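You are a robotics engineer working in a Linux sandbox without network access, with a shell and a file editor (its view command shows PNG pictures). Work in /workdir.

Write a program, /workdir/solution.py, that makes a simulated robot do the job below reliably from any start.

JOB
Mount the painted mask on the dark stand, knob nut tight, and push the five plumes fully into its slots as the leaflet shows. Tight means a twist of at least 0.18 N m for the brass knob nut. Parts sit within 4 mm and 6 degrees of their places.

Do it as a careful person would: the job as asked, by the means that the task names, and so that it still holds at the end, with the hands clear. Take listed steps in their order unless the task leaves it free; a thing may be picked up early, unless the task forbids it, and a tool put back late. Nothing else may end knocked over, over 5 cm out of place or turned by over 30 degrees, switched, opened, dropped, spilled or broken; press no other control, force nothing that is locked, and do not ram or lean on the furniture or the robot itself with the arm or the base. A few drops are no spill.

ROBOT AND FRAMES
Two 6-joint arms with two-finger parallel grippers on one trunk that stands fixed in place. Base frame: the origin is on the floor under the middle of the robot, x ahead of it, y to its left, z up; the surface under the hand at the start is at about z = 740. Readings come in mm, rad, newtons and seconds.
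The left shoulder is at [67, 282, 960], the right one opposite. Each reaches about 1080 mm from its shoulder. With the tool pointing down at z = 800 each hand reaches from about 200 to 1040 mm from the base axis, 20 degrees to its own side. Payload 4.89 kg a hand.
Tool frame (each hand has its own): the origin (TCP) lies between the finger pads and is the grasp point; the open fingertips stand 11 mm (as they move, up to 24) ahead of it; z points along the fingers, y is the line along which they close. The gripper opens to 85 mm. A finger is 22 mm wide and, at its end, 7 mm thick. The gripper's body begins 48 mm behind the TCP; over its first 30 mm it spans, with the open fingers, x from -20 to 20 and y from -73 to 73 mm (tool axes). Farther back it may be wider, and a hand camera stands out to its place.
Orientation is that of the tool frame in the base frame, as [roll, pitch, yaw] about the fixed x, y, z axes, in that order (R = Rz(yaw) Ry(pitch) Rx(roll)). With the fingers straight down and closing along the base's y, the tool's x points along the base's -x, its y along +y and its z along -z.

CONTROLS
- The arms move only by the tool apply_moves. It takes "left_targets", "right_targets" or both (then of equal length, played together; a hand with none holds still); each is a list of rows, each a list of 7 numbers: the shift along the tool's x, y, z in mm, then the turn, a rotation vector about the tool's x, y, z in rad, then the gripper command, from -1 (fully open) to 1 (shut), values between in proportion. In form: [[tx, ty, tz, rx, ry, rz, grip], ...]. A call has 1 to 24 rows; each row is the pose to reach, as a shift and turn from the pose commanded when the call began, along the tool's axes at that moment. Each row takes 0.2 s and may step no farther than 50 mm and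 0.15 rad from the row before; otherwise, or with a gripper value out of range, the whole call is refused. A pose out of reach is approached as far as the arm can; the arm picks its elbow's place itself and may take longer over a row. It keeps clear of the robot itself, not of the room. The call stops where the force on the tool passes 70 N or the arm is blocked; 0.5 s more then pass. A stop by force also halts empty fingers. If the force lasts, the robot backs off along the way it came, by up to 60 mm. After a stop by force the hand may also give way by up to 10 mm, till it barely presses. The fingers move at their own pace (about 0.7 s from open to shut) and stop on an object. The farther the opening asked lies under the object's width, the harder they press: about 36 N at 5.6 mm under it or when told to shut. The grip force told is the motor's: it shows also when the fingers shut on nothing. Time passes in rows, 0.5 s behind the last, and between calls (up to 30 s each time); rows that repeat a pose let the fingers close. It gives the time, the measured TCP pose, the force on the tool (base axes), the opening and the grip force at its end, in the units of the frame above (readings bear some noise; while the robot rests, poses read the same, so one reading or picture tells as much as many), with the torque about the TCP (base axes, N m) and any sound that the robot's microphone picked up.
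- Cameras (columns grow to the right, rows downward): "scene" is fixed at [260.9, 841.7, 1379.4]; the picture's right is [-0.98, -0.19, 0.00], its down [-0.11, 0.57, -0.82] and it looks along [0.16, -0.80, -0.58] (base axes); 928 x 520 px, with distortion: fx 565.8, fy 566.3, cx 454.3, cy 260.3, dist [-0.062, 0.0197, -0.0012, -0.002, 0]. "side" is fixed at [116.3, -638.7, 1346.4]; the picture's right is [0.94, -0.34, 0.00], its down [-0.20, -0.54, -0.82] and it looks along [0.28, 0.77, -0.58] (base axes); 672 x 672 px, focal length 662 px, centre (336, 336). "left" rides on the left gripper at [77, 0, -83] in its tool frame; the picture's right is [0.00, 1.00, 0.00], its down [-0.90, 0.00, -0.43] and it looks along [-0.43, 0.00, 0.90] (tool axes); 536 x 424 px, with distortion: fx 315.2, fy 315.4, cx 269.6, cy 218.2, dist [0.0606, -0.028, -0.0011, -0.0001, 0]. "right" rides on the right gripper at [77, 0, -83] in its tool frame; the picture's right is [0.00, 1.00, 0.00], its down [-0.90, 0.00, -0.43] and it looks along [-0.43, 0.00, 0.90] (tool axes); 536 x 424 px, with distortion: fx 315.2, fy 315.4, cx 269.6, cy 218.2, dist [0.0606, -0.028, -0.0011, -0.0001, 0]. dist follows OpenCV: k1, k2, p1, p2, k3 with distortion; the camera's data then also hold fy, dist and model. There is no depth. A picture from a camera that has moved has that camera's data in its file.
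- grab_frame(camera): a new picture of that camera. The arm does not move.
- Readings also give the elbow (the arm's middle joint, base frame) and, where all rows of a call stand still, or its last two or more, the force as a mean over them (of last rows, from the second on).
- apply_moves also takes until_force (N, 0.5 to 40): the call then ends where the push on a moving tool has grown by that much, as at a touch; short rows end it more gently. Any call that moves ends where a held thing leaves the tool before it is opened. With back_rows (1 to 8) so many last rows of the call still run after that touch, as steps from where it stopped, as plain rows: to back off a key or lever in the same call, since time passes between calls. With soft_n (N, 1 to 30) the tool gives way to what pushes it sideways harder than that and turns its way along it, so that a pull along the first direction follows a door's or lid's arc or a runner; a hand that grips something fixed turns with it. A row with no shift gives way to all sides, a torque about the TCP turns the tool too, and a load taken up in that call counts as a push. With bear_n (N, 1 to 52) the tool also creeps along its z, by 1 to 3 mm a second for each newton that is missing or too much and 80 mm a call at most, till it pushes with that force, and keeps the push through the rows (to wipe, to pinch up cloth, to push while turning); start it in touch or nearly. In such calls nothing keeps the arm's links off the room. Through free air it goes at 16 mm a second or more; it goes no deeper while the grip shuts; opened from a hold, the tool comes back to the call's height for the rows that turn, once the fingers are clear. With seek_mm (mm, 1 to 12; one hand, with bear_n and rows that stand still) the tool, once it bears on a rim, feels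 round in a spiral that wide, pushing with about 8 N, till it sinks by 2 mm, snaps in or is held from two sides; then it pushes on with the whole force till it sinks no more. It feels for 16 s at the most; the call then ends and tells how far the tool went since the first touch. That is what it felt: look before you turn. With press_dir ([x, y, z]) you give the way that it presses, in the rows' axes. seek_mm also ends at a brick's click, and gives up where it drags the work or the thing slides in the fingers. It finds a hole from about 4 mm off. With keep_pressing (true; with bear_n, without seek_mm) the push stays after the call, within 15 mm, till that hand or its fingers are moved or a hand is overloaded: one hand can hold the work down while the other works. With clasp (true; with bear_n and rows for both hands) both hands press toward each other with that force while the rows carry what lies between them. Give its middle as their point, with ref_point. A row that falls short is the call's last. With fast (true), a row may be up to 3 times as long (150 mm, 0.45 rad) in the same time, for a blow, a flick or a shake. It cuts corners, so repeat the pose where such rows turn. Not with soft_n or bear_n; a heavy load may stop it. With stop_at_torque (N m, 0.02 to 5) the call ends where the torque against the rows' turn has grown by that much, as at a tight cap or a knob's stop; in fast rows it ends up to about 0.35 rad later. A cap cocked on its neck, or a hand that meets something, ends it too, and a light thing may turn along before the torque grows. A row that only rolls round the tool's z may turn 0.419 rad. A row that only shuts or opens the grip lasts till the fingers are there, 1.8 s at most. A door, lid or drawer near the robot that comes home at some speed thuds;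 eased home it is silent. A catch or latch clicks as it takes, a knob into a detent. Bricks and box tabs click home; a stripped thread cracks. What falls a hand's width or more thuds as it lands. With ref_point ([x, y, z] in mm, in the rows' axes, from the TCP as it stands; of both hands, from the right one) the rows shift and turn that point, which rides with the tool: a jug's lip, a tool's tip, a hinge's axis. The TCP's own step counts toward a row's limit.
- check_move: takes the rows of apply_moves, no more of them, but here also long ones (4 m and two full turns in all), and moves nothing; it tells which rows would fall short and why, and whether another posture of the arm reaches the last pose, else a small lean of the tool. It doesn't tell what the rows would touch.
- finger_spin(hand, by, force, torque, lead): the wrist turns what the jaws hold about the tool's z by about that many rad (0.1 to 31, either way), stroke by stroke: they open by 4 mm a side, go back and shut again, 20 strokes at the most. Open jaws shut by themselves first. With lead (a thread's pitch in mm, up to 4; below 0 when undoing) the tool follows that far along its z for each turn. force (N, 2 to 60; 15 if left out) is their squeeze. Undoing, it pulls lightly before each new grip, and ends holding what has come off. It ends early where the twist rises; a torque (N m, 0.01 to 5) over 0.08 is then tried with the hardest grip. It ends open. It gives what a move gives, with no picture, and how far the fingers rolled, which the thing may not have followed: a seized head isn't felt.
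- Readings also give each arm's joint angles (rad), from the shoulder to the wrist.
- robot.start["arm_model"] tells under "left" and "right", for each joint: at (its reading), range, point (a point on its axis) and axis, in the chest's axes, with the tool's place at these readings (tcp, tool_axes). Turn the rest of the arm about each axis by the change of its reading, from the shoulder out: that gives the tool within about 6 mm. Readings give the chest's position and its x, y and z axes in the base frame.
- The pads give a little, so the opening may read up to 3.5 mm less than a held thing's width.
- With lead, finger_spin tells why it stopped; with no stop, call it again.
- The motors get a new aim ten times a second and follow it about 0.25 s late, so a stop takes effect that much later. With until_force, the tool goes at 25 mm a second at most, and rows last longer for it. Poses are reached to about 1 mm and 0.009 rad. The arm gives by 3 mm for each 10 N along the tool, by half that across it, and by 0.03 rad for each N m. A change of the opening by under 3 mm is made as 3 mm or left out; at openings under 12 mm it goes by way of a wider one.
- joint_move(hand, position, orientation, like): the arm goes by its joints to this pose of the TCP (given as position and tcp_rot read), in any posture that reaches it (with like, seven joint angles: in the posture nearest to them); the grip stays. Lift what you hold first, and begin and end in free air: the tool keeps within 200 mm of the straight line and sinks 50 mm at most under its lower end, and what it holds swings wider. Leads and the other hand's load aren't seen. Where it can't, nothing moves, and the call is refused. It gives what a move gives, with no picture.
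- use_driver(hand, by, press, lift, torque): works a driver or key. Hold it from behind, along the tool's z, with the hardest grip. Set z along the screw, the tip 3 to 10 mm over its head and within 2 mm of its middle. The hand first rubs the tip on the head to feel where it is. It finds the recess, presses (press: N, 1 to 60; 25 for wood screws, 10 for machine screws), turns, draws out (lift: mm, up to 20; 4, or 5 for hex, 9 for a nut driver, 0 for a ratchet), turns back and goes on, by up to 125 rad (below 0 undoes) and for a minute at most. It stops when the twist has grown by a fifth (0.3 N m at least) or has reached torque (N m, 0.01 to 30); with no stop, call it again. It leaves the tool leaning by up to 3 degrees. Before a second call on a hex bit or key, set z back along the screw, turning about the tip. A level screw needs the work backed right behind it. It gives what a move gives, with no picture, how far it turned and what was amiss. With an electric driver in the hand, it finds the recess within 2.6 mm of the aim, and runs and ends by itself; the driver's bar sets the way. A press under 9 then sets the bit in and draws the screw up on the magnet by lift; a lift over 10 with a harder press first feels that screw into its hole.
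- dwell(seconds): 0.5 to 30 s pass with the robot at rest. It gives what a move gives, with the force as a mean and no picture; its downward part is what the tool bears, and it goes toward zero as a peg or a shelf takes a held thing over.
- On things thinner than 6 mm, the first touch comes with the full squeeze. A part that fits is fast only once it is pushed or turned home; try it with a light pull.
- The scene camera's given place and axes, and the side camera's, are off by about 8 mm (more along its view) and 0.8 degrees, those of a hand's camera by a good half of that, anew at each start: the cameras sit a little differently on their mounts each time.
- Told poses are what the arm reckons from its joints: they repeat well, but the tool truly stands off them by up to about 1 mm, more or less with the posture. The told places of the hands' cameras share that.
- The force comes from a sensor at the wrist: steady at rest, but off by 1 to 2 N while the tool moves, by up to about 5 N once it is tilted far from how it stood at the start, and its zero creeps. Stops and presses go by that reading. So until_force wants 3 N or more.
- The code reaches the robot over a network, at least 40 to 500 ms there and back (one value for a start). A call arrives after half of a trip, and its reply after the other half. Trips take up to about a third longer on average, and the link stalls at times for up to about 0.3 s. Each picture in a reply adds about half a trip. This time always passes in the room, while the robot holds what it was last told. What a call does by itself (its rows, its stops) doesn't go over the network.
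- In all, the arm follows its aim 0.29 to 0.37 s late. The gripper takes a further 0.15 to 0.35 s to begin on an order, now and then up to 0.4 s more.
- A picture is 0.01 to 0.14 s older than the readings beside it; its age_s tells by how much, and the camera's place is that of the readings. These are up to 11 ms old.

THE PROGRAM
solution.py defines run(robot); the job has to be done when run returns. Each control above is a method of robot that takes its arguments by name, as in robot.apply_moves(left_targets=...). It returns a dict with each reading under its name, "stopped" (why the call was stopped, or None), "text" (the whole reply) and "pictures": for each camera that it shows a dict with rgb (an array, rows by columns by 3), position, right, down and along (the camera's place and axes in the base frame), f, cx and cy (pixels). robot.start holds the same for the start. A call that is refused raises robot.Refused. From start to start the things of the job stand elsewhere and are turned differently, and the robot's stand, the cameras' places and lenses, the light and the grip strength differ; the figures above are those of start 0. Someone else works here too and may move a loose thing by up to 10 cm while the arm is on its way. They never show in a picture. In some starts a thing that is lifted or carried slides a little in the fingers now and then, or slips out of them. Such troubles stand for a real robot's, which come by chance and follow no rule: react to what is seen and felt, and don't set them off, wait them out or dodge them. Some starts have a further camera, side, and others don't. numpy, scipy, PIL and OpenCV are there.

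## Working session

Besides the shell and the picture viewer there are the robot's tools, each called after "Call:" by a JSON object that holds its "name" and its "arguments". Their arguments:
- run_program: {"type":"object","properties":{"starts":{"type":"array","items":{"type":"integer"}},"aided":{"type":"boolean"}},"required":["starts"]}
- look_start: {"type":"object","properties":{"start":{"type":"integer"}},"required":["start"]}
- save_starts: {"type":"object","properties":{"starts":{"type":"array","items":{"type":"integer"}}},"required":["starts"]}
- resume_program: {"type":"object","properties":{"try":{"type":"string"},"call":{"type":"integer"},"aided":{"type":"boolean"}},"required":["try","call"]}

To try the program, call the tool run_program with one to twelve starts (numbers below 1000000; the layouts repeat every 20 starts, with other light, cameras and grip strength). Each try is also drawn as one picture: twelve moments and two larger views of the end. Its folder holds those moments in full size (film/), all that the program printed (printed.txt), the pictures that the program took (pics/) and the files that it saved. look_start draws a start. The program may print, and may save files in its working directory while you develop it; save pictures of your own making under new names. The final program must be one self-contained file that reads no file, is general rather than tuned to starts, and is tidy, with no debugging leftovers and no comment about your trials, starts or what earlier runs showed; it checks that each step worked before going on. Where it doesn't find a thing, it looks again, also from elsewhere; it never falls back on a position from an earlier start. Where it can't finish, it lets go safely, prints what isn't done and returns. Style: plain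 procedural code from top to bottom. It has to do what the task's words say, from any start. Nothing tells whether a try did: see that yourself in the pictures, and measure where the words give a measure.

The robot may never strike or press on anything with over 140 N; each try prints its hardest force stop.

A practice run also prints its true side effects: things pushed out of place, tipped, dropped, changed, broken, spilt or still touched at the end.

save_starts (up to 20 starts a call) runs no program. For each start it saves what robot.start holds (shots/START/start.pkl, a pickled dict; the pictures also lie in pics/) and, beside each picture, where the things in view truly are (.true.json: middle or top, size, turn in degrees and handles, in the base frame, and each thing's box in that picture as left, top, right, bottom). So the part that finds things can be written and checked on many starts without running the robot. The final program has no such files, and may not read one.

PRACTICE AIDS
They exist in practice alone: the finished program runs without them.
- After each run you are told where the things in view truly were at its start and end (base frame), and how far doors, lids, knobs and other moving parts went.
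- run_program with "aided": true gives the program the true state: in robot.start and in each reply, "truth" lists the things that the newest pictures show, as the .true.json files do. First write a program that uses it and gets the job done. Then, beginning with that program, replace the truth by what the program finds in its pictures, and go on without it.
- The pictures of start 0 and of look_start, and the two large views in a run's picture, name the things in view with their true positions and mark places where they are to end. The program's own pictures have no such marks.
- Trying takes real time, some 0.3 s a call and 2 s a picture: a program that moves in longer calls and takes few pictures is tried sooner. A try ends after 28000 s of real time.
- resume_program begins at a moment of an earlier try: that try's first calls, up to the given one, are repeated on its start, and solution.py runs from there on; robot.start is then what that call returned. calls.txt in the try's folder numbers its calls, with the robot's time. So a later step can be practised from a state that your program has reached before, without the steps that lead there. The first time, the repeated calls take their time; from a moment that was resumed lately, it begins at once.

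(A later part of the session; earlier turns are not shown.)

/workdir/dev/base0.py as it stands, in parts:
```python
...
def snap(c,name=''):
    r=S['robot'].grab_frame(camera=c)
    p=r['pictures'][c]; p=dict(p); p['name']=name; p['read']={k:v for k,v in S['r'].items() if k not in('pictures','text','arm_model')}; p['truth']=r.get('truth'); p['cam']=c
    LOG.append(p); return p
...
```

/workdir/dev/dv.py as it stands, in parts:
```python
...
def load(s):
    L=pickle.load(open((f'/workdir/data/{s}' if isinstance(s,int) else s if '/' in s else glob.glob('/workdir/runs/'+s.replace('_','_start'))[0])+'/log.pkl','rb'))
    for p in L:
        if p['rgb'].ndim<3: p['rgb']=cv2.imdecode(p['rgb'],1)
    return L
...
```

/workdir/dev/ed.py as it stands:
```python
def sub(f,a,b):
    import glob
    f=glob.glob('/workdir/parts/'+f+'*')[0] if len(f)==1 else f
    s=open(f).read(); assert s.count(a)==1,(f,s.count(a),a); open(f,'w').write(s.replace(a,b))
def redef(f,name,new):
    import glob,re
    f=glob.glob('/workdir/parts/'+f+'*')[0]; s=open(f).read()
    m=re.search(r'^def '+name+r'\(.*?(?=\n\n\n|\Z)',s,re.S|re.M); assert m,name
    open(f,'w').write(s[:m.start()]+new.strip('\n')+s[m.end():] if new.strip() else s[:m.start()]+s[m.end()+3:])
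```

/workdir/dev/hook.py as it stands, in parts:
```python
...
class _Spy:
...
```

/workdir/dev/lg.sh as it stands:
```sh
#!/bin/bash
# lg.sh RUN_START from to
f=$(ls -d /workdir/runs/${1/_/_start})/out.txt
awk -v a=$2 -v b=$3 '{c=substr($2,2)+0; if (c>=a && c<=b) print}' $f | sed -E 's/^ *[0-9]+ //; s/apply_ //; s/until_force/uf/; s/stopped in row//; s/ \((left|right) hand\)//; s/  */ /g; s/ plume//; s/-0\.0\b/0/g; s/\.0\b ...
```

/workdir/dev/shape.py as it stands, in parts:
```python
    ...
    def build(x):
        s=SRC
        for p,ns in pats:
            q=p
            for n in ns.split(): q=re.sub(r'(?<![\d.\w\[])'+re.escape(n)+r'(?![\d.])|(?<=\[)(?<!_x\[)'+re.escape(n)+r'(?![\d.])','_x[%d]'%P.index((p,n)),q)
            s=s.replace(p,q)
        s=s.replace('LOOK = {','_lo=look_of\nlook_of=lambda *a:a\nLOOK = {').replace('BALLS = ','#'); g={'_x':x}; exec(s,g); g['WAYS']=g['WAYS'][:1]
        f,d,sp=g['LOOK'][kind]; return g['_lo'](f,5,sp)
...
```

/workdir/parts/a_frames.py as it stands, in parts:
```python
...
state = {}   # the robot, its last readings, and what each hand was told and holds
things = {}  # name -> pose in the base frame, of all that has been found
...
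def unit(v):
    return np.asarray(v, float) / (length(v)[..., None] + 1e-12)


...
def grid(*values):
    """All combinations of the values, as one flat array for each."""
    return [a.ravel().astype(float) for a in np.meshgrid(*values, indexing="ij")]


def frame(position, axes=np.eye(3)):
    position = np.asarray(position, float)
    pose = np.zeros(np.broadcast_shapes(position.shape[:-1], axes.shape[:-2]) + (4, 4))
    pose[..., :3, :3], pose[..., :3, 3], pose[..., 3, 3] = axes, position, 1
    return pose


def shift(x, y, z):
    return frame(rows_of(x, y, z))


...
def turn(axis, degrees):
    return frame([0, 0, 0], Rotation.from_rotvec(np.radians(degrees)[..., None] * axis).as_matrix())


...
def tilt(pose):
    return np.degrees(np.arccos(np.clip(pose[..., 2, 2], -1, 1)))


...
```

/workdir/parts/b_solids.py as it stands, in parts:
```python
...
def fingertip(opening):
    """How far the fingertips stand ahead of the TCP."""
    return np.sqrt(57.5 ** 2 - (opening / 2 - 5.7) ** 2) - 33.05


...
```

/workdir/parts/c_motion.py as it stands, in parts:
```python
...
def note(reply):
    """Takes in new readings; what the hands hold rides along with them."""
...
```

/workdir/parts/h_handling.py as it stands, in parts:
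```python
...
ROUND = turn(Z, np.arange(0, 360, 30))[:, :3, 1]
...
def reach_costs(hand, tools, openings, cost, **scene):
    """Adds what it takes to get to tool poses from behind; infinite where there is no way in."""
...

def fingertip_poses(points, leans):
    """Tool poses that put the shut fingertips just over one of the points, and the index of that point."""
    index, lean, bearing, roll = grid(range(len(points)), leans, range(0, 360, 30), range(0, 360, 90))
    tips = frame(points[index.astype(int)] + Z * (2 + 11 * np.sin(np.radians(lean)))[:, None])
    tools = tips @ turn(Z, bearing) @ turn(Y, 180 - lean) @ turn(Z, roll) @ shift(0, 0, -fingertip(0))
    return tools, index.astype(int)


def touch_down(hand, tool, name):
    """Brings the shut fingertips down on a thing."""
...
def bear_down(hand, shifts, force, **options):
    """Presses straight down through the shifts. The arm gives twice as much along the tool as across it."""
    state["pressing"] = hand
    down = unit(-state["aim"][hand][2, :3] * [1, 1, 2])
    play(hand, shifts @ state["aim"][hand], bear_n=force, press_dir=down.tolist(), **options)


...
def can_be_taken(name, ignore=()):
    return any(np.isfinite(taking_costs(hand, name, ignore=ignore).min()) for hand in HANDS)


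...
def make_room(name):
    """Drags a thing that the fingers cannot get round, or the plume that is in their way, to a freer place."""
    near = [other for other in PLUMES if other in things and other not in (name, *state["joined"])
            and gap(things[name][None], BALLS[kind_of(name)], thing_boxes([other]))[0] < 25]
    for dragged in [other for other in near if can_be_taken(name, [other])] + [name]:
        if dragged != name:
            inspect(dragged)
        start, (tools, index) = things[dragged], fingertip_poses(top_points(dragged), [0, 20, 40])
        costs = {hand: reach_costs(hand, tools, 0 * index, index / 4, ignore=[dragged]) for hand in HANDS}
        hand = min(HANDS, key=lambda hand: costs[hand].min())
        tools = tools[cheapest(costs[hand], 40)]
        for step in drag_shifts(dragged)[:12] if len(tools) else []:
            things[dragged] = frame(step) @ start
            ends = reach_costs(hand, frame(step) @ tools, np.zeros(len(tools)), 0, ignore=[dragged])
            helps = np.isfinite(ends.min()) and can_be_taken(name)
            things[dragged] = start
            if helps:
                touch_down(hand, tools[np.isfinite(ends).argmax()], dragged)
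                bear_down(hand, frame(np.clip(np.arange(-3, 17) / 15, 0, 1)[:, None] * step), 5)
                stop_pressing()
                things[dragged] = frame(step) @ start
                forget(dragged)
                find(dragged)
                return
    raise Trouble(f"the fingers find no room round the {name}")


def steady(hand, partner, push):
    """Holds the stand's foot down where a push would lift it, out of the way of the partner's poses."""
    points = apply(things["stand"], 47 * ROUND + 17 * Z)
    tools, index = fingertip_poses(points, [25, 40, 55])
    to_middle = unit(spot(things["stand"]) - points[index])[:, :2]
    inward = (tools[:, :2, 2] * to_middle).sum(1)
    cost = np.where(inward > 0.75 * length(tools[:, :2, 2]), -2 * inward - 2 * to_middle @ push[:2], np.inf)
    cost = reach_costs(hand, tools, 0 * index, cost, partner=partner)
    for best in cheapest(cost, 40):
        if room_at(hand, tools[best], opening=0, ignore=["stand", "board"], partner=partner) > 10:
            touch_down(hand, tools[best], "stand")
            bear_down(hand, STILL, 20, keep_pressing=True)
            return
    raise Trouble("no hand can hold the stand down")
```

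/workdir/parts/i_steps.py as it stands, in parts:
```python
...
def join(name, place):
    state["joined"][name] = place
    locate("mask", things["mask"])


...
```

View /workdir/dev/v.png

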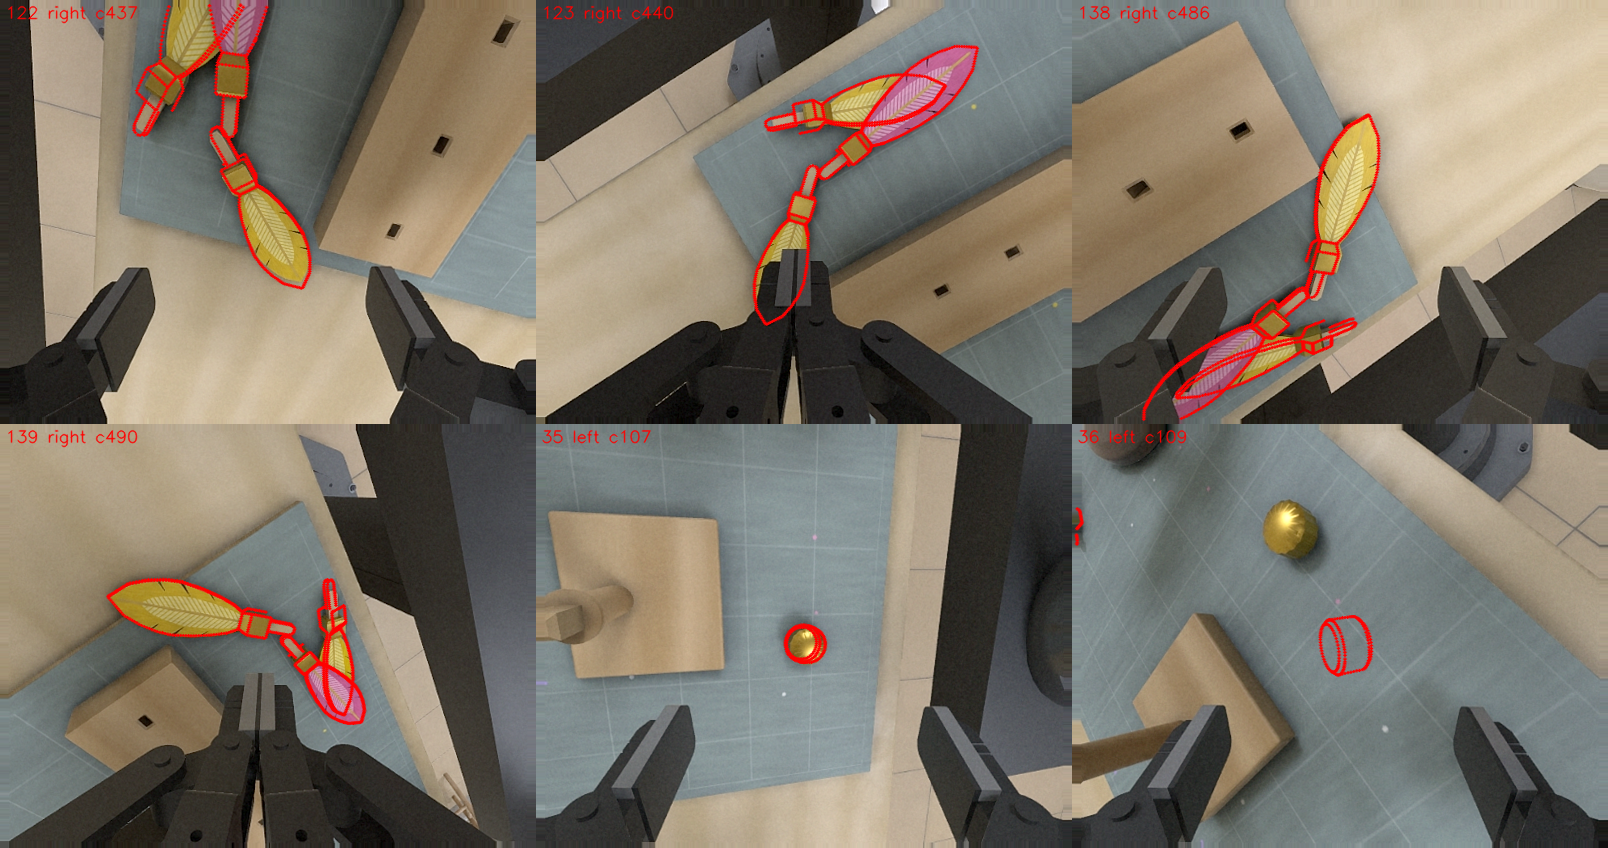

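```bash
cd /workdir && python3 - <<'E'
exec(open('dev/ed.py').read())
redef('h','fingertip_poses','''
def fingertip_poses(points, leans):
    """Tool poses that put the lowest part of the shut fingertips just over a point, and that point's index."""
    index, lean, bearing, roll = grid(range(len(points)), leans, range(0, 360, 30), range(0, 360, 90))
    lowest = frame(points[index.astype(int)] + Z * (2 + 4 * np.sin(np.radians(lean)))[:, None])
    tips = lowest @ turn(Z, bearing) @ turn(Y, 180 - lean) @ shift(-7 * (lean > 0), 0, 0)
    return tips @ turn(Z, roll) @ shift(0, 0, -fingertip(0)), index.astype(int)
''')
sub('h','47 * ROUND + 17 * Z','52 * ROUND + 17 * Z')
sub('h','''            things[dragged] = frame(step) @ start
            ends = reach_costs(hand, frame(step) @ tools, np.zeros(len(tools)), 0, ignore=[dragged])
            helps = np.isfinite(ends.min()) and can_be_taken(name)
            things[dragged] = start
            if helps:
                touch_down(hand, tools[np.isfinite(ends).argmax()], dragged)
                bear_down(hand, frame(np.clip(np.arange(-3, 17) / 15, 0, 1)[:, None] * step), 5)
''','''            things[dragged], firsts = frame(step) @ start, frame(-2 * unit(step)) @ tools
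            free = np.isfinite(sum(reach_costs(hand, ends, np.zeros(len(tools)), 0, ignore=[dragged])
                                   for ends in (firsts, frame(step) @ firsts)))
            helps = free.any() and can_be_taken(name)
            things[dragged] = start
            if helps:
                touch_down(hand, firsts[free.argmax()], dragged)
                bear_down(hand, frame(np.clip(np.arange(-4, 17) / 15, 0, 1)[:, None] * step), 7)
''')
sub('h','reach_costs(hand, tools, 0 * index, index / 4, ignore=[dragged])','reach_costs(hand, tools, 0 * index, index / 4 - tilt(tools) / 60, ignore=[dragged])')
E
cat dev/build.py; grep -l snap.pkl dev/*; ls runs/013_start27; head -c 600 runs/013_start27/calls.txt; dev/lg.sh 013_27 270 287 | grep =====
```

```text
import sys,glob
# usage: build.py [extra dev files...]; no extras -> the final program
src=''.join(open(f).read() for f in sorted(glob.glob('/workdir/parts/*.py')))
for f in sys.argv[1:]: src+='\n'+open('/workdir/dev/'+f+'.py').read()
open('/workdir/solution.py','w').write(src.rstrip('\n')+'\n'); compile(src,'solution.py','exec')
dev/hook.py
calls.txt
film
film.png
log.pkl
out.txt
pics
printed.txt
snap.pkl
solution.py
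1 1.5 s apply_moves
2 3.3 s apply_moves
3 3.5 s grab_frame
4 5.4 s apply_moves
5 5.6 s grab_frame
6 7.3 s apply_moves
7 7.5 s grab_frame
8 9.2 s apply_moves
9 9.3 s grab_frame
10 12.0 s apply_moves
11 12.2 s grab_frame
12 14.1 s apply_moves
13 14.3 s grab_frame
14 16.0 s apply_moves
15 16.2 s grab_frame
16 17.9 s apply_moves
17 18.0 s grab_frame
18 21.6 s apply_moves
19 21.8 s grab_frame
20 24.0 s apply_moves
21 24.1 s grab_frame
22 26.3 s apply_moves
23 26.5 s grab_frame
24 28.7 s apply_moves
25 28.8 s grab_frame
26 30.7 s apply_moves
27 30.8 s grab_frame
28 34.0 s apply_moves
29 36.1 s applyc281 ===== push_plume_in (-22 'pink')
```

```bash
cd /workdir && cat > dev/res.py <<'E'
# res.py RUN CALL STEPS [extra dev file] : builds a practice program that goes on from a logged moment for so many steps
import sys,pickle,base64,os
run,call,steps=sys.argv[1].replace('_','_start'),int(sys.argv[2]),int(sys.argv[3])
S=pickle.load(open(f'/workdir/runs/{run}/snap.pkl','rb'))[call]
open('/workdir/dev/_res.py','w').write(f'''
import base64 as _64
_wake=wake_up; _todo=still_to_do; _N=[]
def wake_up(robot):
    _wake(robot); s,t=_pk.loads(_64.b64decode({base64.b64encode(pickle.dumps(S))!r})); state.update(s); things.update(t); note(robot.start); _Spy.calls={call}; _N.append(len(_todo()))
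def still_to_do():
    t=_todo(); return t if len(t)>_N[0]-{steps} else []
''')
os.system('python3 /workdir/dev/build.py hook _res '+' '.join(sys.argv[4:]))
E
python3 dev/res.py 013_27 281 1
```

```text
(no output)
```

Call:
{"name": "resume_program", "arguments": {"try": "013_start27", "call": 281}}

```text
start 27: the program ran to its end; ended at 1012 s after 100 calls; force stops 0; side effects: none; picture: runs/014_start27/film.png
truly, at the start (base frame, mm): dark mask stand middle [429.0, 60.0, 821.0], turned -92.0 degrees; painted festival mask middle [399.0, 296.0, 818.0], turned -92.0 degrees; yellow plume middle [322.0, 36.0, 754.0], turned 45.0 degrees; pink plume middle [299.0, -232.0, 753.0], turned 36.0 degrees; purple plume middle [378.0, -404.0, 744.0], turned 58.0 degrees; pink plume middle [336.0, -16.0, 753.0], turned -114.0 degrees; yellow plume middle [245.0, -21.0, 752.0], turned -129.0 degrees; brass knob nut middle [340.0, 373.0, 758.0], turned -8.0 degrees; plume leaflet middle [714.0, 108.0, 873.0], turned -86.0 degrees; pale mask rest middle [414.0, 296.0, 801.0], turned -92.0 degrees; plume holder middle [377.0, -193.0, 762.0], turned -92.0 degrees; plume project board middle [394.0, 61.0, 744.0], turned -92.0 degrees
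truly, at the end (base frame, mm): dark mask stand middle [430.0, 62.0, 821.0], turned -92.0 degrees; painted festival mask middle [398.0, 63.0, 850.0], turned -92.0 degrees; yellow plume middle [323.0, 37.0, 754.0], turned 45.0 degrees; pink plume middle [382.0, 27.0, 931.0], turned -93.0 degrees; purple plume middle [383.0, 63.0, 944.0], turned -93.0 degrees; pink plume middle [385.0, 100.0, 931.0], turned -91.0 degrees; yellow plume middle [246.0, -20.0, 752.0], turned -129.0 degrees; brass knob nut middle [430.0, 62.0, 890.0], turned -98.0 degrees; purple ribbon reel middle [415.0, -700.0, 748.0], turned -90.0 degrees; blue gem packet middle [320.0, -695.0, 748.0], turned -84.0 degrees; pale mask rest middle [415.0, 297.0, 801.0], turned -91.0 degrees
```

```bash
cd /workdir && dev/lg.sh 014_27 281 345 | grep -v offset; python3 dev/build.py hook
```

```text
c281 ===== push_plume_in (-22 'pink')
c287 measure pink 1 r0r1 (377.4 -32.3 755.4 h66.6 t92.5) [2 1.1 0.7 r 0.2 -0.6 -2.8] f0.56 p1.00
c287 make_room pink 1
c293 * right uf=4 [372.2 -30.2 787] F [-0.6 0.2 0.3] w 0 1: touch 
c293 touched right pink 1 (372.2 -30.2 787 h-149.4 t160.2) dz -2.8
c294 * right bear_n=7 [348.2 -29.4 786.9] F [2.9 0.2 7.4] w 0 
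c305 search pink 1 (352.4 -32.3 759 h-115.1 t97.6) q0.91 a6978
c312 measure pink 1 r6r7 (351.8 -32.1 755.5 h-113.9 t93) [-0.7 -3.3 1.1 r -4.5 0.2 -11.1] f0.57 p1.00
c322 took right pink 1 grip 494 cost 1.4 w 12.8 33.4 F [-0.8 0.5 -0.1] tool (338 -25.8 777.8 h-23.3 t157) [0.3 0 -0.4 r -0.1 0.1 0.2] f0.59
c331 load pink 1 l9r10 [-0.1 -0.5 0.4 r -0.1 0.4 -0.3] f0.50 p1.00
c335 took left pink 1 grip 0 cost 0 w 2 26.4 F [1.4 0 0.2] tool (311.5 -104.5 952.1 h23.7 t145.3) [0.2 -0.6 0.5 r -0.3 0.2 -0.3] f0.50
```

Call:
{"name": "run_program", "arguments": {"starts": [60,62,65,66,68,70,71,73]}}

```text
start 60: the program ran to its end; ended at 1446 s after 589 calls; force stops 0; side effects: none; picture: runs/015_start60/film.png
truly, at the start (base frame, mm): dark mask stand middle [439.0, 160.0, 821.0], turned -90.0 degrees; painted festival mask middle [402.0, 395.0, 818.0], turned -90.0 degrees; yellow plume middle [291.0, 66.0, 754.0], turned -4.0 degrees; pink plume middle [308.0, -277.0, 744.0], turned 93.0 degrees; purple plume middle [339.0, 63.0, 753.0], turned -84.0 degrees; pink plume middle [326.0, 141.0, 753.0], turned -123.0 degrees; yellow plume middle [343.0, -134.0, 754.0], turned -3.0 degrees; brass knob nut middle [359.0, 261.0, 758.0], turned -2.0 degrees; plume holder middle [395.0, -95.0, 762.0], turned -90.0 degrees; pale mask rest middle [417.0, 395.0, 801.0], turned -90.0 degrees; plume leaflet middle [727.0, 164.0, 873.0], turned -92.0 degrees; plume project board middle [404.0, 160.0, 744.0], turned -90.0 degrees
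truly, at the end (base frame, mm): dark mask stand middle [440.0, 164.0, 821.0], turned -90.0 degrees; painted festival mask middle [408.0, 164.0, 850.0], turned -90.0 degrees; yellow plume middle [393.0, 227.0, 906.0], turned 90.0 degrees; pink plume middle [394.0, 128.0, 931.0], turned 88.0 degrees; purple plume middle [393.0, 164.0, 944.0], turned -91.0 degrees; pink plume middle [393.0, 200.0, 931.0], turned 90.0 degrees; yellow plume middle [393.0, 102.0, 906.0], turned -92.0 degrees; brass knob nut middle [440.0, 164.0, 890.0], turned -1.0 degrees; purple ribbon reel middle [415.0, -600.0, 748.0], turned -90.0 degrees; pale mask rest middle [418.0, 398.0, 801.0], turned -90.0 degrees; blue gem packet middle [320.0, -595.0, 748.0], turned -84.0 degrees

start 62: the program ran to its end; ended at 1169 s after 481 calls; force stops 0; side effects: none; picture: runs/015_start62/film.png
truly, at the start (base frame, mm): dark mask stand middle [417.0, 177.0, 821.0], turned -108.0 degrees; painted festival mask middle [456.0, 453.0, 818.0], turned -92.0 degrees; yellow plume middle [404.0, -3.0, 776.0], turned 120.0 degrees; pink plume middle [373.0, -102.0, 753.0], turned -177.0 degrees; purple plume middle [345.0, -161.0, 752.0], turned 41.0 degrees; pink plume middle [520.0, -101.0, 763.0], turned -142.0 degrees; yellow plume middle [331.0, -58.0, 754.0], turned -34.0 degrees; brass knob nut middle [389.0, 301.0, 758.0], turned 156.0 degrees; plume leaflet middle [754.0, 141.0, 873.0], turned -86.0 degrees; plume project board middle [448.0, 218.0, 744.0], turned -92.0 degrees; pale mask rest middle [472.0, 452.0, 801.0], turned -92.0 degrees; plume holder middle [427.0, -36.0, 762.0], turned -92.0 degrees
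truly, at the end (base frame, mm): dark mask stand middle [416.0, 181.0, 821.0], turned -104.0 degrees; painted festival mask middle [386.0, 189.0, 850.0], turned -104.0 degrees; yellow plume middle [386.0, 253.0, 906.0], turned 77.0 degrees; pink plume middle [362.0, 157.0, 931.0], turned -104.0 degrees; purple plume middle [372.0, 192.0, 944.0], turned 77.0 degrees; pink plume middle [380.0, 227.0, 931.0], turned -103.0 degrees; yellow plume middle [356.0, 132.0, 906.0], turned -105.0 degrees; brass knob nut middle [416.0, 181.0, 890.0], turned 144.0 degrees; pale mask rest middle [472.0, 453.0, 801.0], turned -93.0 degrees; purple ribbon reel middle [465.0, -550.0, 748.0], turned -90.0 degrees; blue gem packet middle [370.0, -545.0, 748.0], turned -84.0 degrees

start 65: the program ran to its end; ended at 2086 s after 694 calls; force stops 0; side effects: none; picture: runs/015_start65/film.png
truly, at the start (base frame, mm): dark mask stand middle [449.0, 108.0, 821.0], turned 22.0 degrees; painted festival mask middle [459.0, 350.0, 818.0], turned -91.0 degrees; yellow plume middle [297.0, 151.0, 750.0], turned 65.0 degrees; pink plume middle [352.0, -131.0, 753.0], turned -134.0 degrees; purple plume middle [301.0, 3.0, 750.0], turned 45.0 degrees; pink plume middle [375.0, -255.0, 752.0], turned 6.0 degrees; yellow plume middle [322.0, -43.0, 754.0], turned -152.0 degrees; brass knob nut middle [405.0, 227.0, 758.0], turned 71.0 degrees; pale mask rest middle [474.0, 349.0, 801.0], turned -91.0 degrees; plume holder middle [441.0, -140.0, 762.0], turned -91.0 degrees; plume leaflet middle [766.0, 90.0, 873.0], turned -95.0 degrees; plume project board middle [456.0, 115.0, 744.0], turned -91.0 degrees
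truly, at the end (base frame, mm): dark mask stand middle [469.0, 152.0, 821.0], turned -31.0 degrees; painted festival mask middle [442.0, 169.0, 850.0], turned -122.0 degrees; yellow plume middle [462.0, 230.0, 906.0], turned 58.0 degrees; pink plume middle [448.0, 208.0, 931.0], turned -121.0 degrees; purple plume middle [430.0, 177.0, 944.0], turned -121.0 degrees; pink plume middle [411.0, 146.0, 931.0], turned -122.0 degrees; yellow plume middle [397.0, 124.0, 906.0], turned 57.0 degrees; brass knob nut middle [469.0, 152.0, 890.0], turned 38.0 degrees; purple ribbon reel middle [465.0, -600.0, 748.0], turned -90.0 degrees; blue gem packet middle [370.0, -595.0, 748.0], turned -84.0 degrees; pale mask rest middle [477.0, 352.0, 801.0], turned -91.0 degrees
c145 nut is not home.
c174 nut does not get tight.
c183 mask is not where it was.
c227 nut does not get tight.
c236 mask is not where it was.
c287 nut is not home.

start 66: the program ran to its end; ended at 1760 s after 728 calls; force stops 0; side effects: none; picture: runs/015_start66/film.png
truly, at the start (base frame, mm): dark mask stand middle [378.0, 107.0, 821.0], turned -37.0 degrees; painted festival mask middle [453.0, 356.0, 818.0], turned -90.0 degrees; yellow plume middle [407.0, -66.0, 762.0], turned -93.0 degrees; pink plume middle [359.0, -164.0, 753.0], turned 2.0 degrees; purple plume middle [386.0, -15.0, 753.0], turned 131.0 degrees; pink plume middle [332.0, -85.0, 753.0], turned 109.0 degrees; yellow plume middle [548.0, -57.0, 754.0], turned -58.0 degrees; brass knob nut middle [300.0, 269.0, 758.0], turned 146.0 degrees; plume leaflet middle [764.0, 232.0, 873.0], turned -87.0 degrees; plume holder middle [447.0, -134.0, 762.0], turned -90.0 degrees; pale mask rest middle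 [468.0, 356.0, 801.0], turned -90.0 degrees; plume project board middle [456.0, 121.0, 744.0], turned -90.0 degrees
truly, at the end (base frame, mm): dark mask stand middle [445.0, 102.0, 821.0], turned 4.0 degrees; painted festival mask middle [414.0, 98.0, 850.0], turned -83.0 degrees; yellow plume middle [407.0, 34.0, 906.0], turned 97.0 degrees; pink plume middle [403.0, 60.0, 931.0], turned 97.0 degrees; purple plume middle [399.0, 96.0, 944.0], turned 96.0 degrees; pink plume middle [395.0, 132.0, 931.0], turned -82.0 degrees; yellow plume middle [391.0, 158.0, 906.0], turned 99.0 degrees; brass knob nut middle [445.0, 102.0, 890.0], turned 146.0 degrees; purple ribbon reel middle [465.0, -600.0, 748.0], turned -90.0 degrees; blue gem packet middle [370.0, -595.0, 748.0], turned -84.0 degrees; pale mask rest middle [470.0, 358.0, 801.0], turned -90.0 degrees
c38 stand is not where it was.
c171 nut is not where it was.
c233 nut is nowhere to be seen.
c286 mask is not where it was.

start 68: the program ran to its end; ended at 1470 s after 558 calls; force stops 0; side effects: none; picture: runs/015_start68/film.png
truly, at the start (base frame, mm): dark mask stand middle [481.0, 168.0, 821.0], turned -172.0 degrees; painted festival mask middle [484.0, 417.0, 818.0], turned -88.0 degrees; yellow plume middle [428.0, -85.0, 754.0], turned -145.0 degrees; pink plume middle [509.0, -207.0, 753.0], turned -87.0 degrees; purple plume middle [449.0, -91.0, 770.0], turned -35.0 degrees; pink plume middle [517.0, 69.0, 753.0], turned -93.0 degrees; yellow plume middle [345.0, 80.0, 750.0], turned 47.0 degrees; brass knob nut middle [494.0, 298.0, 758.0], turned 73.0 degrees; plume holder middle [496.0, -73.0, 762.0], turned -88.0 degrees; plume project board middle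 [495.0, 182.0, 744.0], turned -88.0 degrees; pale mask rest middle [499.0, 417.0, 801.0], turned -88.0 degrees; plume leaflet middle [818.0, 76.0, 873.0], turned -88.0 degrees
truly, at the end (base frame, mm): dark mask stand middle [482.0, 171.0, 821.0], turned -172.0 degrees; painted festival mask middle [451.0, 167.0, 850.0], turned -82.0 degrees; yellow plume middle [445.0, 103.0, 906.0], turned 96.0 degrees; pink plume middle [441.0, 129.0, 931.0], turned -82.0 degrees; purple plume middle [436.0, 165.0, 944.0], turned 97.0 degrees; pink plume middle [431.0, 201.0, 931.0], turned 98.0 degrees; yellow plume middle [428.0, 227.0, 906.0], turned 99.0 degrees; brass knob nut middle [482.0, 171.0, 890.0], turned 82.0 degrees; blue gem packet middle [420.0, -595.0, 748.0], turned -84.0 degrees; pale mask rest middle [499.0, 419.0, 801.0], turned -87.0 degrees; purple ribbon reel middle [515.0, -600.0, 748.0], turned -90.0 degrees
c134 nut does not get tight.

start 70: the program ran to its end; ended at 1564 s after 566 calls; force stops 0; side effects: none; picture: runs/015_start70/film.png
truly, at the start (base frame, mm): dark mask stand middle [472.0, 134.0, 821.0], turned -89.0 degrees; painted festival mask middle [430.0, 368.0, 818.0], turned -89.0 degrees; yellow plume middle [371.0, 118.0, 754.0], turned -46.0 degrees; pink plume middle [344.0, -59.0, 753.0], turned -21.0 degrees; purple plume middle [353.0, -162.0, 753.0], turned 153.0 degrees; pink plume middle [293.0, -43.0, 753.0], turned 9.0 degrees; yellow plume middle [485.0, -137.0, 754.0], turned 173.0 degrees; brass knob nut middle [342.0, 193.0, 758.0], turned -124.0 degrees; pale mask rest middle [446.0, 369.0, 801.0], turned -89.0 degrees; plume leaflet middle [775.0, 140.0, 873.0], turned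 -75.0 degrees; plume holder middle [432.0, -122.0, 762.0], turned -89.0 degrees; plume project board middle [437.0, 134.0, 744.0], turned -89.0 degrees
truly, at the end (base frame, mm): dark mask stand middle [473.0, 136.0, 821.0], turned -89.0 degrees; painted festival mask middle [442.0, 135.0, 850.0], turned -89.0 degrees; yellow plume middle [425.0, 197.0, 906.0], turned 91.0 degrees; pink plume middle [427.0, 99.0, 931.0], turned 90.0 degrees; purple plume middle [427.0, 134.0, 944.0], turned -89.0 degrees; pink plume middle [426.0, 171.0, 931.0], turned -89.0 degrees; yellow plume middle [428.0, 72.0, 906.0], turned 90.0 degrees; brass knob nut middle [473.0, 136.0, 890.0], turned -121.0 degrees; purple ribbon reel middle [465.0, -600.0, 748.0], turned -90.0 degrees; blue gem packet middle [370.0, -595.0, 748.0], turned -84.0 degrees; pale mask rest middle [446.0, 371.0, 801.0], turned -89.0 degrees

start 71: the program ran to its end; ended at 1794 s after 647 calls; force stops 1, the hardest at 70 N; side effects: none; picture: runs/015_start71/film.png
truly, at the start (base frame, mm): dark mask stand middle [403.0, 147.0, 821.0], turned 168.0 degrees; painted festival mask middle [462.0, 332.0, 818.0], turned -91.0 degrees; yellow plume middle [342.0, 78.0, 757.0], turned -97.0 degrees; pink plume middle [401.0, -19.0, 753.0], turned -179.0 degrees; purple plume middle [351.0, 13.0, 753.0], turned -29.0 degrees; pink plume middle [389.0, -236.0, 753.0], turned -4.0 degrees; yellow plume middle [358.0, -97.0, 754.0], turned -138.0 degrees; brass knob nut middle [324.0, 256.0, 758.0], turned 89.0 degrees; pale mask rest middle [478.0, 332.0, 801.0], turned -91.0 degrees; plume holder middle [444.0, -157.0, 762.0], turned -91.0 degrees; plume project board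 middle [459.0, 98.0, 744.0], turned -91.0 degrees; plume leaflet middle [785.0, 101.0, 873.0], turned -93.0 degrees
truly, at the end (base frame, mm): dark mask stand middle [403.0, 148.0, 821.0], turned 169.0 degrees; painted festival mask middle [372.0, 154.0, 850.0], turned -101.0 degrees; yellow plume middle [369.0, 218.0, 906.0], turned -101.0 degrees; pink plume middle [364.0, 192.0, 931.0], turned -101.0 degrees; purple plume middle [357.0, 156.0, 944.0], turned 79.0 degrees; pink plume middle [351.0, 121.0, 931.0], turned 78.0 degrees; yellow plume middle [346.0, 95.0, 906.0], turned 80.0 degrees; brass knob nut middle [403.0, 148.0, 890.0], turned 56.0 degrees; purple ribbon reel middle [465.0, -650.0, 748.0], turned -90.0 degrees; blue gem packet middle [370.0, -645.0, 748.0], turned -84.0 degrees; pale mask rest middle [478.0, 334.0, 801.0], turned -91.0 degrees

start 73: the program ran to its end; ended at 1423 s after 518 calls; force stops 0; side effects: none; picture: runs/015_start73/film.png
truly, at the start (base frame, mm): dark mask stand middle [436.0, 213.0, 821.0], turned -91.0 degrees; painted festival mask middle [403.0, 449.0, 818.0], turned -91.0 degrees; yellow plume middle [291.0, 122.0, 754.0], turned 64.0 degrees; pink plume middle [326.0, -12.0, 753.0], turned -158.0 degrees; purple plume middle [432.0, 128.0, 753.0], turned -73.0 degrees; pink plume middle [497.0, -38.0, 753.0], turned -94.0 degrees; yellow plume middle [289.0, -75.0, 754.0], turned 157.0 degrees; brass knob nut middle [318.0, 377.0, 758.0], turned 10.0 degrees; plume leaflet middle [703.0, 68.0, 873.0], turned -85.0 degrees; pale mask rest middle [418.0, 449.0, 801.0], turned -91.0 degrees; plume holder middle [389.0, -41.0, 762.0], turned -91.0 degrees; plume project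 board middle [401.0, 214.0, 744.0], turned -91.0 degrees
truly, at the end (base frame, mm): dark mask stand middle [437.0, 216.0, 821.0], turned -90.0 degrees; painted festival mask middle [405.0, 216.0, 850.0], turned -90.0 degrees; yellow plume middle [391.0, 278.0, 906.0], turned 91.0 degrees; pink plume middle [390.0, 180.0, 931.0], turned 89.0 degrees; purple plume middle [391.0, 215.0, 944.0], turned 90.0 degrees; pink plume middle [391.0, 252.0, 931.0], turned 90.0 degrees; yellow plume middle [390.0, 153.0, 906.0], turned 89.0 degrees; brass knob nut middle [437.0, 216.0, 890.0], turned 16.0 degrees; pale mask rest middle [419.0, 450.0, 801.0], turned -91.0 degrees; purple ribbon reel middle [415.0, -600.0, 748.0], turned -90.0 degrees; blue gem packet middle [320.0, -595.0, 748.0], turned -84.0 degrees
```

```bash
cd /workdir; grep -E "finger_|finger " runs/015_start65/out.txt | sed -E 's/by=30 force=15 torque=0.3 lead=1//' | cut -c1-330; echo; dev/lg.sh 015_65 105 175 | grep -v finger
```

```text
 302 c129      * finger left  [451.0, 109.7, 908.3] F [0.3, 0.0, 0.0] w 41.9  ['fingers rolled: 18.5', 'strokes: 7']
 370 c131      * finger left  [452.5, 111.2, 908.2] F [-0.2, -0.2, 0.1] w 41.9  ['fingers rolled: 15.708', 'strokes: 6']
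 436 c133      * finger left  [452.1, 110.7, 909.9] F [-0.3, 0.3, 0.6] w 42.2  ['fingers rolled: 7.278', 'strokes: 7']
 500 c135      * finger left  [453.7, 113.8, 911.1] F [-0.7, 0.0, 0.1] w 41.9 the twist at the wrist rose to the torque asked for ['fingers rolled: 5.707', 'strokes: 7']
 628 c166      * finger left  [454.0, 128.0, 911.1] F [-0.4, 0.0, 0.4] w 41.9  ['fingers rolled: 8.517', 'strokes: 7']
 692 c168      * finger left  [462.9, 112.0, 911.0] F [-0.6, -0.1, 0.2] w 39.9 it turns too hard, or the strokes slip, at about 0.13 N m ['fingers rolled: 0.89', 'strokes: 2']
 709 c170      * finger left  [457.9, 112.2, 907.7] F [0.5, -1.8, -0.4] w 0.0 the grip shut on nothing ['fingers rolled: 0.0', 'strokes: 0']
 829 c223      * finger left  [440.5, 139.6, 914.6] F [-0.2, 0.1, 0.6] w 0.0 the grip shut on nothing ['fingers rolled: 5.271', 'strokes: 4']
 999 c277      * finger left  [468.4, 153.6, 909.5] F [-0.5, 0.3, 0.6] w 41.9 the twist at the wrist rose to the torque asked for ['fingers rolled: 4.259', 'strokes: 7']
1147 c314      * finger right  [469.1, 152.2, 910.2] F [-0.3, -0.1, 0.5] w 41.9 the twist at the wrist rose to the torque asked for ['fingers rolled: 5.271', 'strokes: 5']

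c106 measure mask r33r34 (450.1 108.1 861.5 h20.5 t2.2) [-0.2 0.4 -0.1 r 0.3 0.1 -0.1] f0.40 p0.88
c106 measure stand r33r34 (444.1 106 748.8 h-160.5 t2.4) [0.1 -0.3 -0.6 r 0 0 -0.1] f0.52 p0.84
c106 load nut r33r34 [-0.4 0.2 0.3 r 0.2 0.4 0] f0.47 p1.00
c108 * left uf=6 [456.2 114.7 916] F [-1.1 -0.5 1.1] w 28.1 1: touch 
c108 offset nut [-0.3 -0.2 5.9 r 0 0 0]
c117 measure mask l35l36 (450.4 108 861.7 h20.4 t2.2) [0.3 -0.1 0.2 r -0.1 0 -0.1] f0.33 p0.90
c117 offset nut [-0.1 -0.1 5.2 r -0.5 1.9 0]
c126 * right uf=4 [489.5 63.8 789.7] F [-0.8 0.7 2.4] w 0 1: touch 
c126 touched right stand (489.5 63.8 789.7 h-150.1 t140) dz -3.2
c127 * right bear_n=20 keep_pressing=True [489.7 63.8 789.5] F [-2.7 -5.6 22] w 0 
c145 measure mask l38l39 (453.9 113.8 861.2 h13.5 t0.1) [5.3 4.2 -0.7 r -0.4 2.2 -6.9] f0.33 p0.85
c145 offset nut [-5 -4.7 -3.2 r 0.8 -2 6.9]
c145 !!! Trouble: the nut is not home.
c149 ===== screw_nut_on ()
c149 offset nut [4.2 5.1 -3 r -6.4 -1.1 -172]
c154 measure mask l40l41 (454.1 113.8 861.4 h13.5 t0.2) [0.2 -0.1 0.2 r -0.1 0.1 0] f0.34 p0.86
c154 offset nut [0 -0.4 -0.5 r -0.9 1.6 0]
c163 * right uf=4 [508.5 92 789.6] F [-0.8 0.7 1] w 0 1: touch 
c163 touched right stand (508.5 92 789.6 h-119.8 t140) dz -2.3
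c164 * right bear_n=20 keep_pressing=True [508.5 92 789.4] F [0.1 -6.9 20.1] w 0 
c174 !!! Trouble: the nut does not get tight.
```

```bash
cd /workdir && for r in 60 62 66 68 70 71 73; do echo == $r; grep -E "\* finger " runs/015_start$r/out.txt | sed -E "s/by=30 force=15 torque=0.3 lead=1//; s/F \[[^]]*\]//; s/ +/ /g; s/\* finger//; s/fingers rolled: //; s/the twist at the wrist rose to the torque asked for/TIGHT/" | cut -c1-200; done; dev/lg.sh 015_66 135 300 | grep -v "finger \|offset"
```

```text
== 60
 269 c125  left [439.6, 161.8, 911.3] w 42.2 ['18.151', 'strokes: 7']
 336 c127  left [440.3, 163.5, 909.1] w 42.2 ['15.708', 'strokes: 6']
 401 c129  left [439.7, 163.0, 907.4] w 42.2 TIGHT ['3.508', 'strokes: 4']
== 62
 284 c128  left [418.1, 178.9, 911.8] w 42.2 ['18.326', 'strokes: 7']
 351 c130  left [418.3, 179.8, 907.3] w 42.2 ['15.708', 'strokes: 6']
 414 c132  left [417.9, 179.7, 909.0] w 42.2 TIGHT ['3.718', 'strokes: 4']
== 66
 333 c157  left [446.2, 100.9, 910.6] w 42.0 ['18.5', 'strokes: 7']
 400 c159  left [443.9, 103.1, 906.1] w 42.0 ['15.708', 'strokes: 6']
 464 c161  left [447.9, 107.5, 911.6] w 62.8 TIGHT ['7.697', 'strokes: 9']
 872 c326  left [447.6, 100.2, 909.3] w 42.0 TIGHT ['0.0', 'strokes: 2']
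== 68
 295 c130  left [485.1, 168.9, 930.0] w 0.0 the grip shut on nothing ['0.0', 'strokes: 1']
 361 c152  left [482.6, 169.4, 911.1] w 41.9 ['17.104', 'strokes: 6']
 427 c154  left [482.9, 170.6, 908.3] w 41.9 ['15.708', 'strokes: 6']
 492 c156  left [483.0, 170.4, 910.7] w 42.5 ['12.566', 'strokes: 7']
 560 c158  left [482.1, 170.6, 909.9] w 41.9 TIGHT ['3.421', 'strokes: 4']
== 70
 327 c129  left [474.8, 134.6, 912.4] w 42.2 ['18.151', 'strokes: 7']
 396 c131  left [473.9, 134.7, 908.9] w 42.2 ['15.708', 'strokes: 6']
 462 c133  left [472.7, 135.4, 910.3] w 42.6 TIGHT ['4.119', 'strokes: 4']
== 71
 326 c127  left [404.6, 146.0, 911.3] w 42.0 ['18.5', 'strokes: 7']
 395 c129  left [404.3, 146.3, 907.6] w 42.0 ['15.708', 'strokes: 6']
 463 c131  left [403.8, 146.5, 910.2] w 42.0 TIGHT ['6.493', 'strokes: 8']
== 73
 306 c126  left [438.1, 213.7, 911.6] w 42.2 ['18.675', 'strokes: 7']
 374 c128  left [437.6, 214.3, 908.6] w 42.2 ['15.708', 'strokes: 6']
 439 c130  left [437.3, 214.3, 909.2] w 42.2 TIGHT ['10.14', 'strokes: 7']
c135 * left uf=6 [450.5 98.4 920.4] F [1 -0.9 0.5] w 28 1: touch 
c136 * left bear_n=8 seek_mm=3 [451.5 97.3 914.1] F [0.3 -0.3 1.6] w 28 8: it sank and bears again or is held from two sides ['the left tool went since the first touch: [
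c145 measure mask l48l49 (449.2 98.4 861.7 h-40.7 t2.3) [-0.1 1 -0.2 r 0 0 0.2] f0.37 p0.92
c154 * right uf=4 [435.5 38.8 789.5] F [0.4 2.5 0.4] w 0 1: touch 
c154 touched right stand (435.5 38.8 789.5 h179.9 t139.8) dz -3.3
c155 * right bear_n=20 keep_pressing=True [435.3 38.7 789.2] F [-2.6 -5.6 20.1] w 0 
c171 measure mask l51l52 (452.4 99.5 855.6 h-40 t2.5) [1.4 2.9 -6.2 r -0.9 -0.2 0.7] f0.14 p0.63
c171 lose nut is not where it was (448.7 98.8 882.5 h-40.7 t2) pic 52
c171 !!! Trouble: the nut is not where it was.
c174 ===== screw_nut_on ()
c180 search nut (449.2 156.3 782 h-72 t36.3) q0.23 a2094
c197 search board (456.5 127.5 749 h-0.2 t0) q0.66 a887971
c197 search nut (457.4 143.9 769.4 h-109.6 t43.5) q0.16 a4915
c214 search board (455.4 118.8 749 h0.3 t0) q0.65 a796081
c214 search nut (357.6 -632 756.6 h-15.7 t92.5) q0.17 a288
c233 search board (457.1 120.5 749 h0.1 t0) q0.62 a812455
c233 search nut (429.2 98.3 776.2 h-130.5 t66.3) q0.19 a3646
c233 !!! Trouble: the nut is nowhere to be seen.
c237 ===== screw_nut_on ()
c254 search board (455.5 117.3 749 h0.2 t0) q0.67 a909485
c254 search nut (448.4 117.7 879.3 h-61.2 t26.7) q0.54 a6673
c258 measure nut l88l89 (452.4 117 880.8 h0 t1.1) [2.1 2.1 3.2 r 17.5 -22.9 57.8] f0.43 p1.00
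c264 took left nut grip 569 cost 0 w 28 30.2 F [1.8 1.1 0.6] tool (451.2 117.5 907.7 h119.9 t179.1) [-0.9 0.7 -0.5 r -0.2 0.1 -0.1] f0.43
c276 measure mask r92r93 (450.7 98 863 h-40.1 t2.3) [0 -2.2 7.4 r 0.6 0.2 -0.2] f0.10 p0.48
c276 measure stand r92r93 (445.8 99.9 750.2 h139.3 t2.5) [0.6 2.4 7.4 r 0 0 -0.2] f0.10 p0.79
c276 load nut r92r93 [-0.1 -1.5 0.5 r -2.4 -0.3 0] f0.37 p1.00
c278 * left uf=6 [451.1 97.1 910.2] F [0.2 -0.7 -6] w 28 1: touch 
c286 measure mask l94l95 (451.9 97.2 865.7 h-37.5 t6.8) [1.5 0.1 2.6 r 1.2 -4.4 2.6] f0.12 p0.40
c286 lose mask is not where it was (451.9 97.2 865.7 h-37.5 t6.8) pic 95
c286 !!! Trouble: the mask is not where it was.
```

```bash
cd /workdir && grep -n -B7 -A5 -E "70 N|force on the tool pass|limit" runs/015_start71/out.txt | cut -c1-260 | head -40; grep -n -A4 '"stand"' parts/b_solids.py
```

```text
89-1014 c328   offset purple plume [0.1 -0.2 0.7 r -0.0 0.5 -2.6]
90-1014 c328   confirm purple plume l87,l88 f0.46
91-1014 c328 ===== push_plume_in (22, 'pink')
92-1014 c328   offset pink plume 1 [-213.2 -65.3 -54.9 r 89.0 85.5 36.8]
93-1014 c328   offset pink plume 2 [-342.5 -98.5 -6.2 r 57.9 -50.0 -72.2]
94-1028 c335   measure pink plume 2 r89,r90 (392.3 -191.1 755.7 h-3.7 t93.1) [-0.1 0.0 0.1 r 0.7 0.0 -1.2] f0.60 p1.00
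95-1028 c335  make_room pink plume 2
96:1042 c340      * apply_ right until_force=4 [394.3, -198.0, 785.2] F [0.5, -0.3, -0.3] w 6.8 stopped in row 1 (right hand): the force on the tool passed its limit at 70 N (the readings are from after the stop) 
97-1044 c340  touched right pink plume 2 (394.3 -198.0 785.2 h-179.8 t179.9) dz -2.5
98-1044 c341      * apply_ right bear_n=7 [371.4, -197.6, 784.6] F [2.2, 0.5, 5.6] w 0.0  
99-1049 c342      * apply_ right [368.8, -198.0, 794.1] F [-1.4, 0.0, -0.5] w 0.0 stopped in row 3 (right hand): the held thing left the tool 
100-1067 c351   search pink plume 2 (366.7 -191.6 753.4 h-3.3 t91.4) q0.93 a6696
101-1076 c356   measure pink plume 2 r95,r96 (366.8 -193.3 755.8 h-3.6 t93.3) [0.4 2.4 1.6 r 1.9 -0.5 -5.9] f0.56 p1.00
101:    "stand": drum(62, (0, 15), 8) + drum(38, (13, 19)) + drum(10, (19, 104), 3)
102-    + drum(13, (104, STAND_SEAT), 3) + drum(3, (128, STUD_TOP), 2)
103-    + [box((-5, 5), (-5, 5), (STAND_SEAT, 128))],
104-    "nut": drum(14, (0, 16), 6) + drum(11.5, (16, NUT_HEIGHT)),
105-    "mask": mask_boxes(),
```

```bash
cd /workdir && dev/lg.sh 015_68 106 151; grep -h "measure mask" runs/01[345]*/out.txt | grep -o "f0\.[0-9]*" | sort | uniq -c | tr '\n' ' '; grep -h "measure stand" runs/01[345]*/out.txt | grep -o "f0\.[0-9]*" | sort | uniq -c | tr -s '\n ' ' '
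```

```text
c107 measure mask r33r34 (482.6 168.2 862 h8.1 t2.3) [0.2 -0.1 0.1 r -0.1 0 0.1] f0.36 p0.86
c107 measure stand r33r34 (476.6 166.8 749.9 h-82.6 t2.5) [0.1 -1.3 -0.5 r 0 0 0.1] f0.46 p0.94
c107 load nut r33r34 [-0.6 0 1.1 r 0.2 0.8 0] f0.41 p0.99
c109 * left uf=6 [483.5 168.6 913.5] F [0.3 -0.5 1] w 28.1 1: touch 
c109 offset nut [-0.4 0.4 5.6 r 0.1 0.1 0]
c117 measure mask l35l36 (482.4 168.6 861.8 h8.2 t2.3) [-0.2 0.4 -0.2 r -0.1 0 0] f0.32 p0.88
c117 offset nut [-0.2 -2.2 4.5 r 1.4 0.4 0]
c127 * right uf=4 [515.1 117.7 789.6] F [-2.6 3.9 2.8] w 0 1: touch 
c127 touched right stand (515.1 117.7 789.6 h-150 t140.1) dz -4.1
c128 * right bear_n=20 keep_pressing=True [515.2 117.7 789.4] F [-5.1 -4 21.2] w 0 
c130 * finger left by=30 force=15 torque=0.3 lead=1 [485.1 168.9 930] F [0.3 -0.3 0.1] w 0 the grip shut on nothing ['fingers rolled: 0' 'strokes: 1']
c134 !!! Trouble: the nut does not get tight.
c137 ===== screw_nut_on ()
c137 offset nut [-0.2 -2.2 4.5 r 1.4 0.4 0]
c142 measure mask l38l39 (482.6 169.2 861.7 h8.3 t2.3) [0.3 0.6 -0.2 r 0 0 0.1] f0.32 p0.84
c142 offset nut [-0.1 -2.1 4.3 r 1 1.1 0]
c149 * right uf=4 [515.3 118.3 789.7] F [-1.4 4.4 2.6] w 0 1: touch 
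c149 touched right stand (515.3 118.3 789.7 h-150 t140) dz -3.9
c150 * right bear_n=20 keep_pressing=True [515.3 118.3 789.4] F [-5 -3.8 21] w 0 
      2 f0.10       2 f0.12       1 f0.14       1 f0.23       2 f0.26       2 f0.28       6 f0.29       2 f0.30       3 f0.31       9 f0.32      10 f0.33      15 f0.34      14 f0.35      16 f0.36      22 f0.37      20 f0.38      23 f0.39      23 f0.40      14 f0.41      10 f0.42       5 f0.43       4 f0.44       3 f0.45  1 f0.10 1 f0.24 1 f0.27 1 f0.31 1 f0.37 1 f0.38 2 f0.39 3 f0.40 4 f0.41 2 f0.42 1 f0.43 4 f0.44 3 f0.45 2 f0.46 2 f0.48 1 f0.49 3 f0.51 4 f0.52 1 f0.53 2 f0.55 1 f0.57 
```

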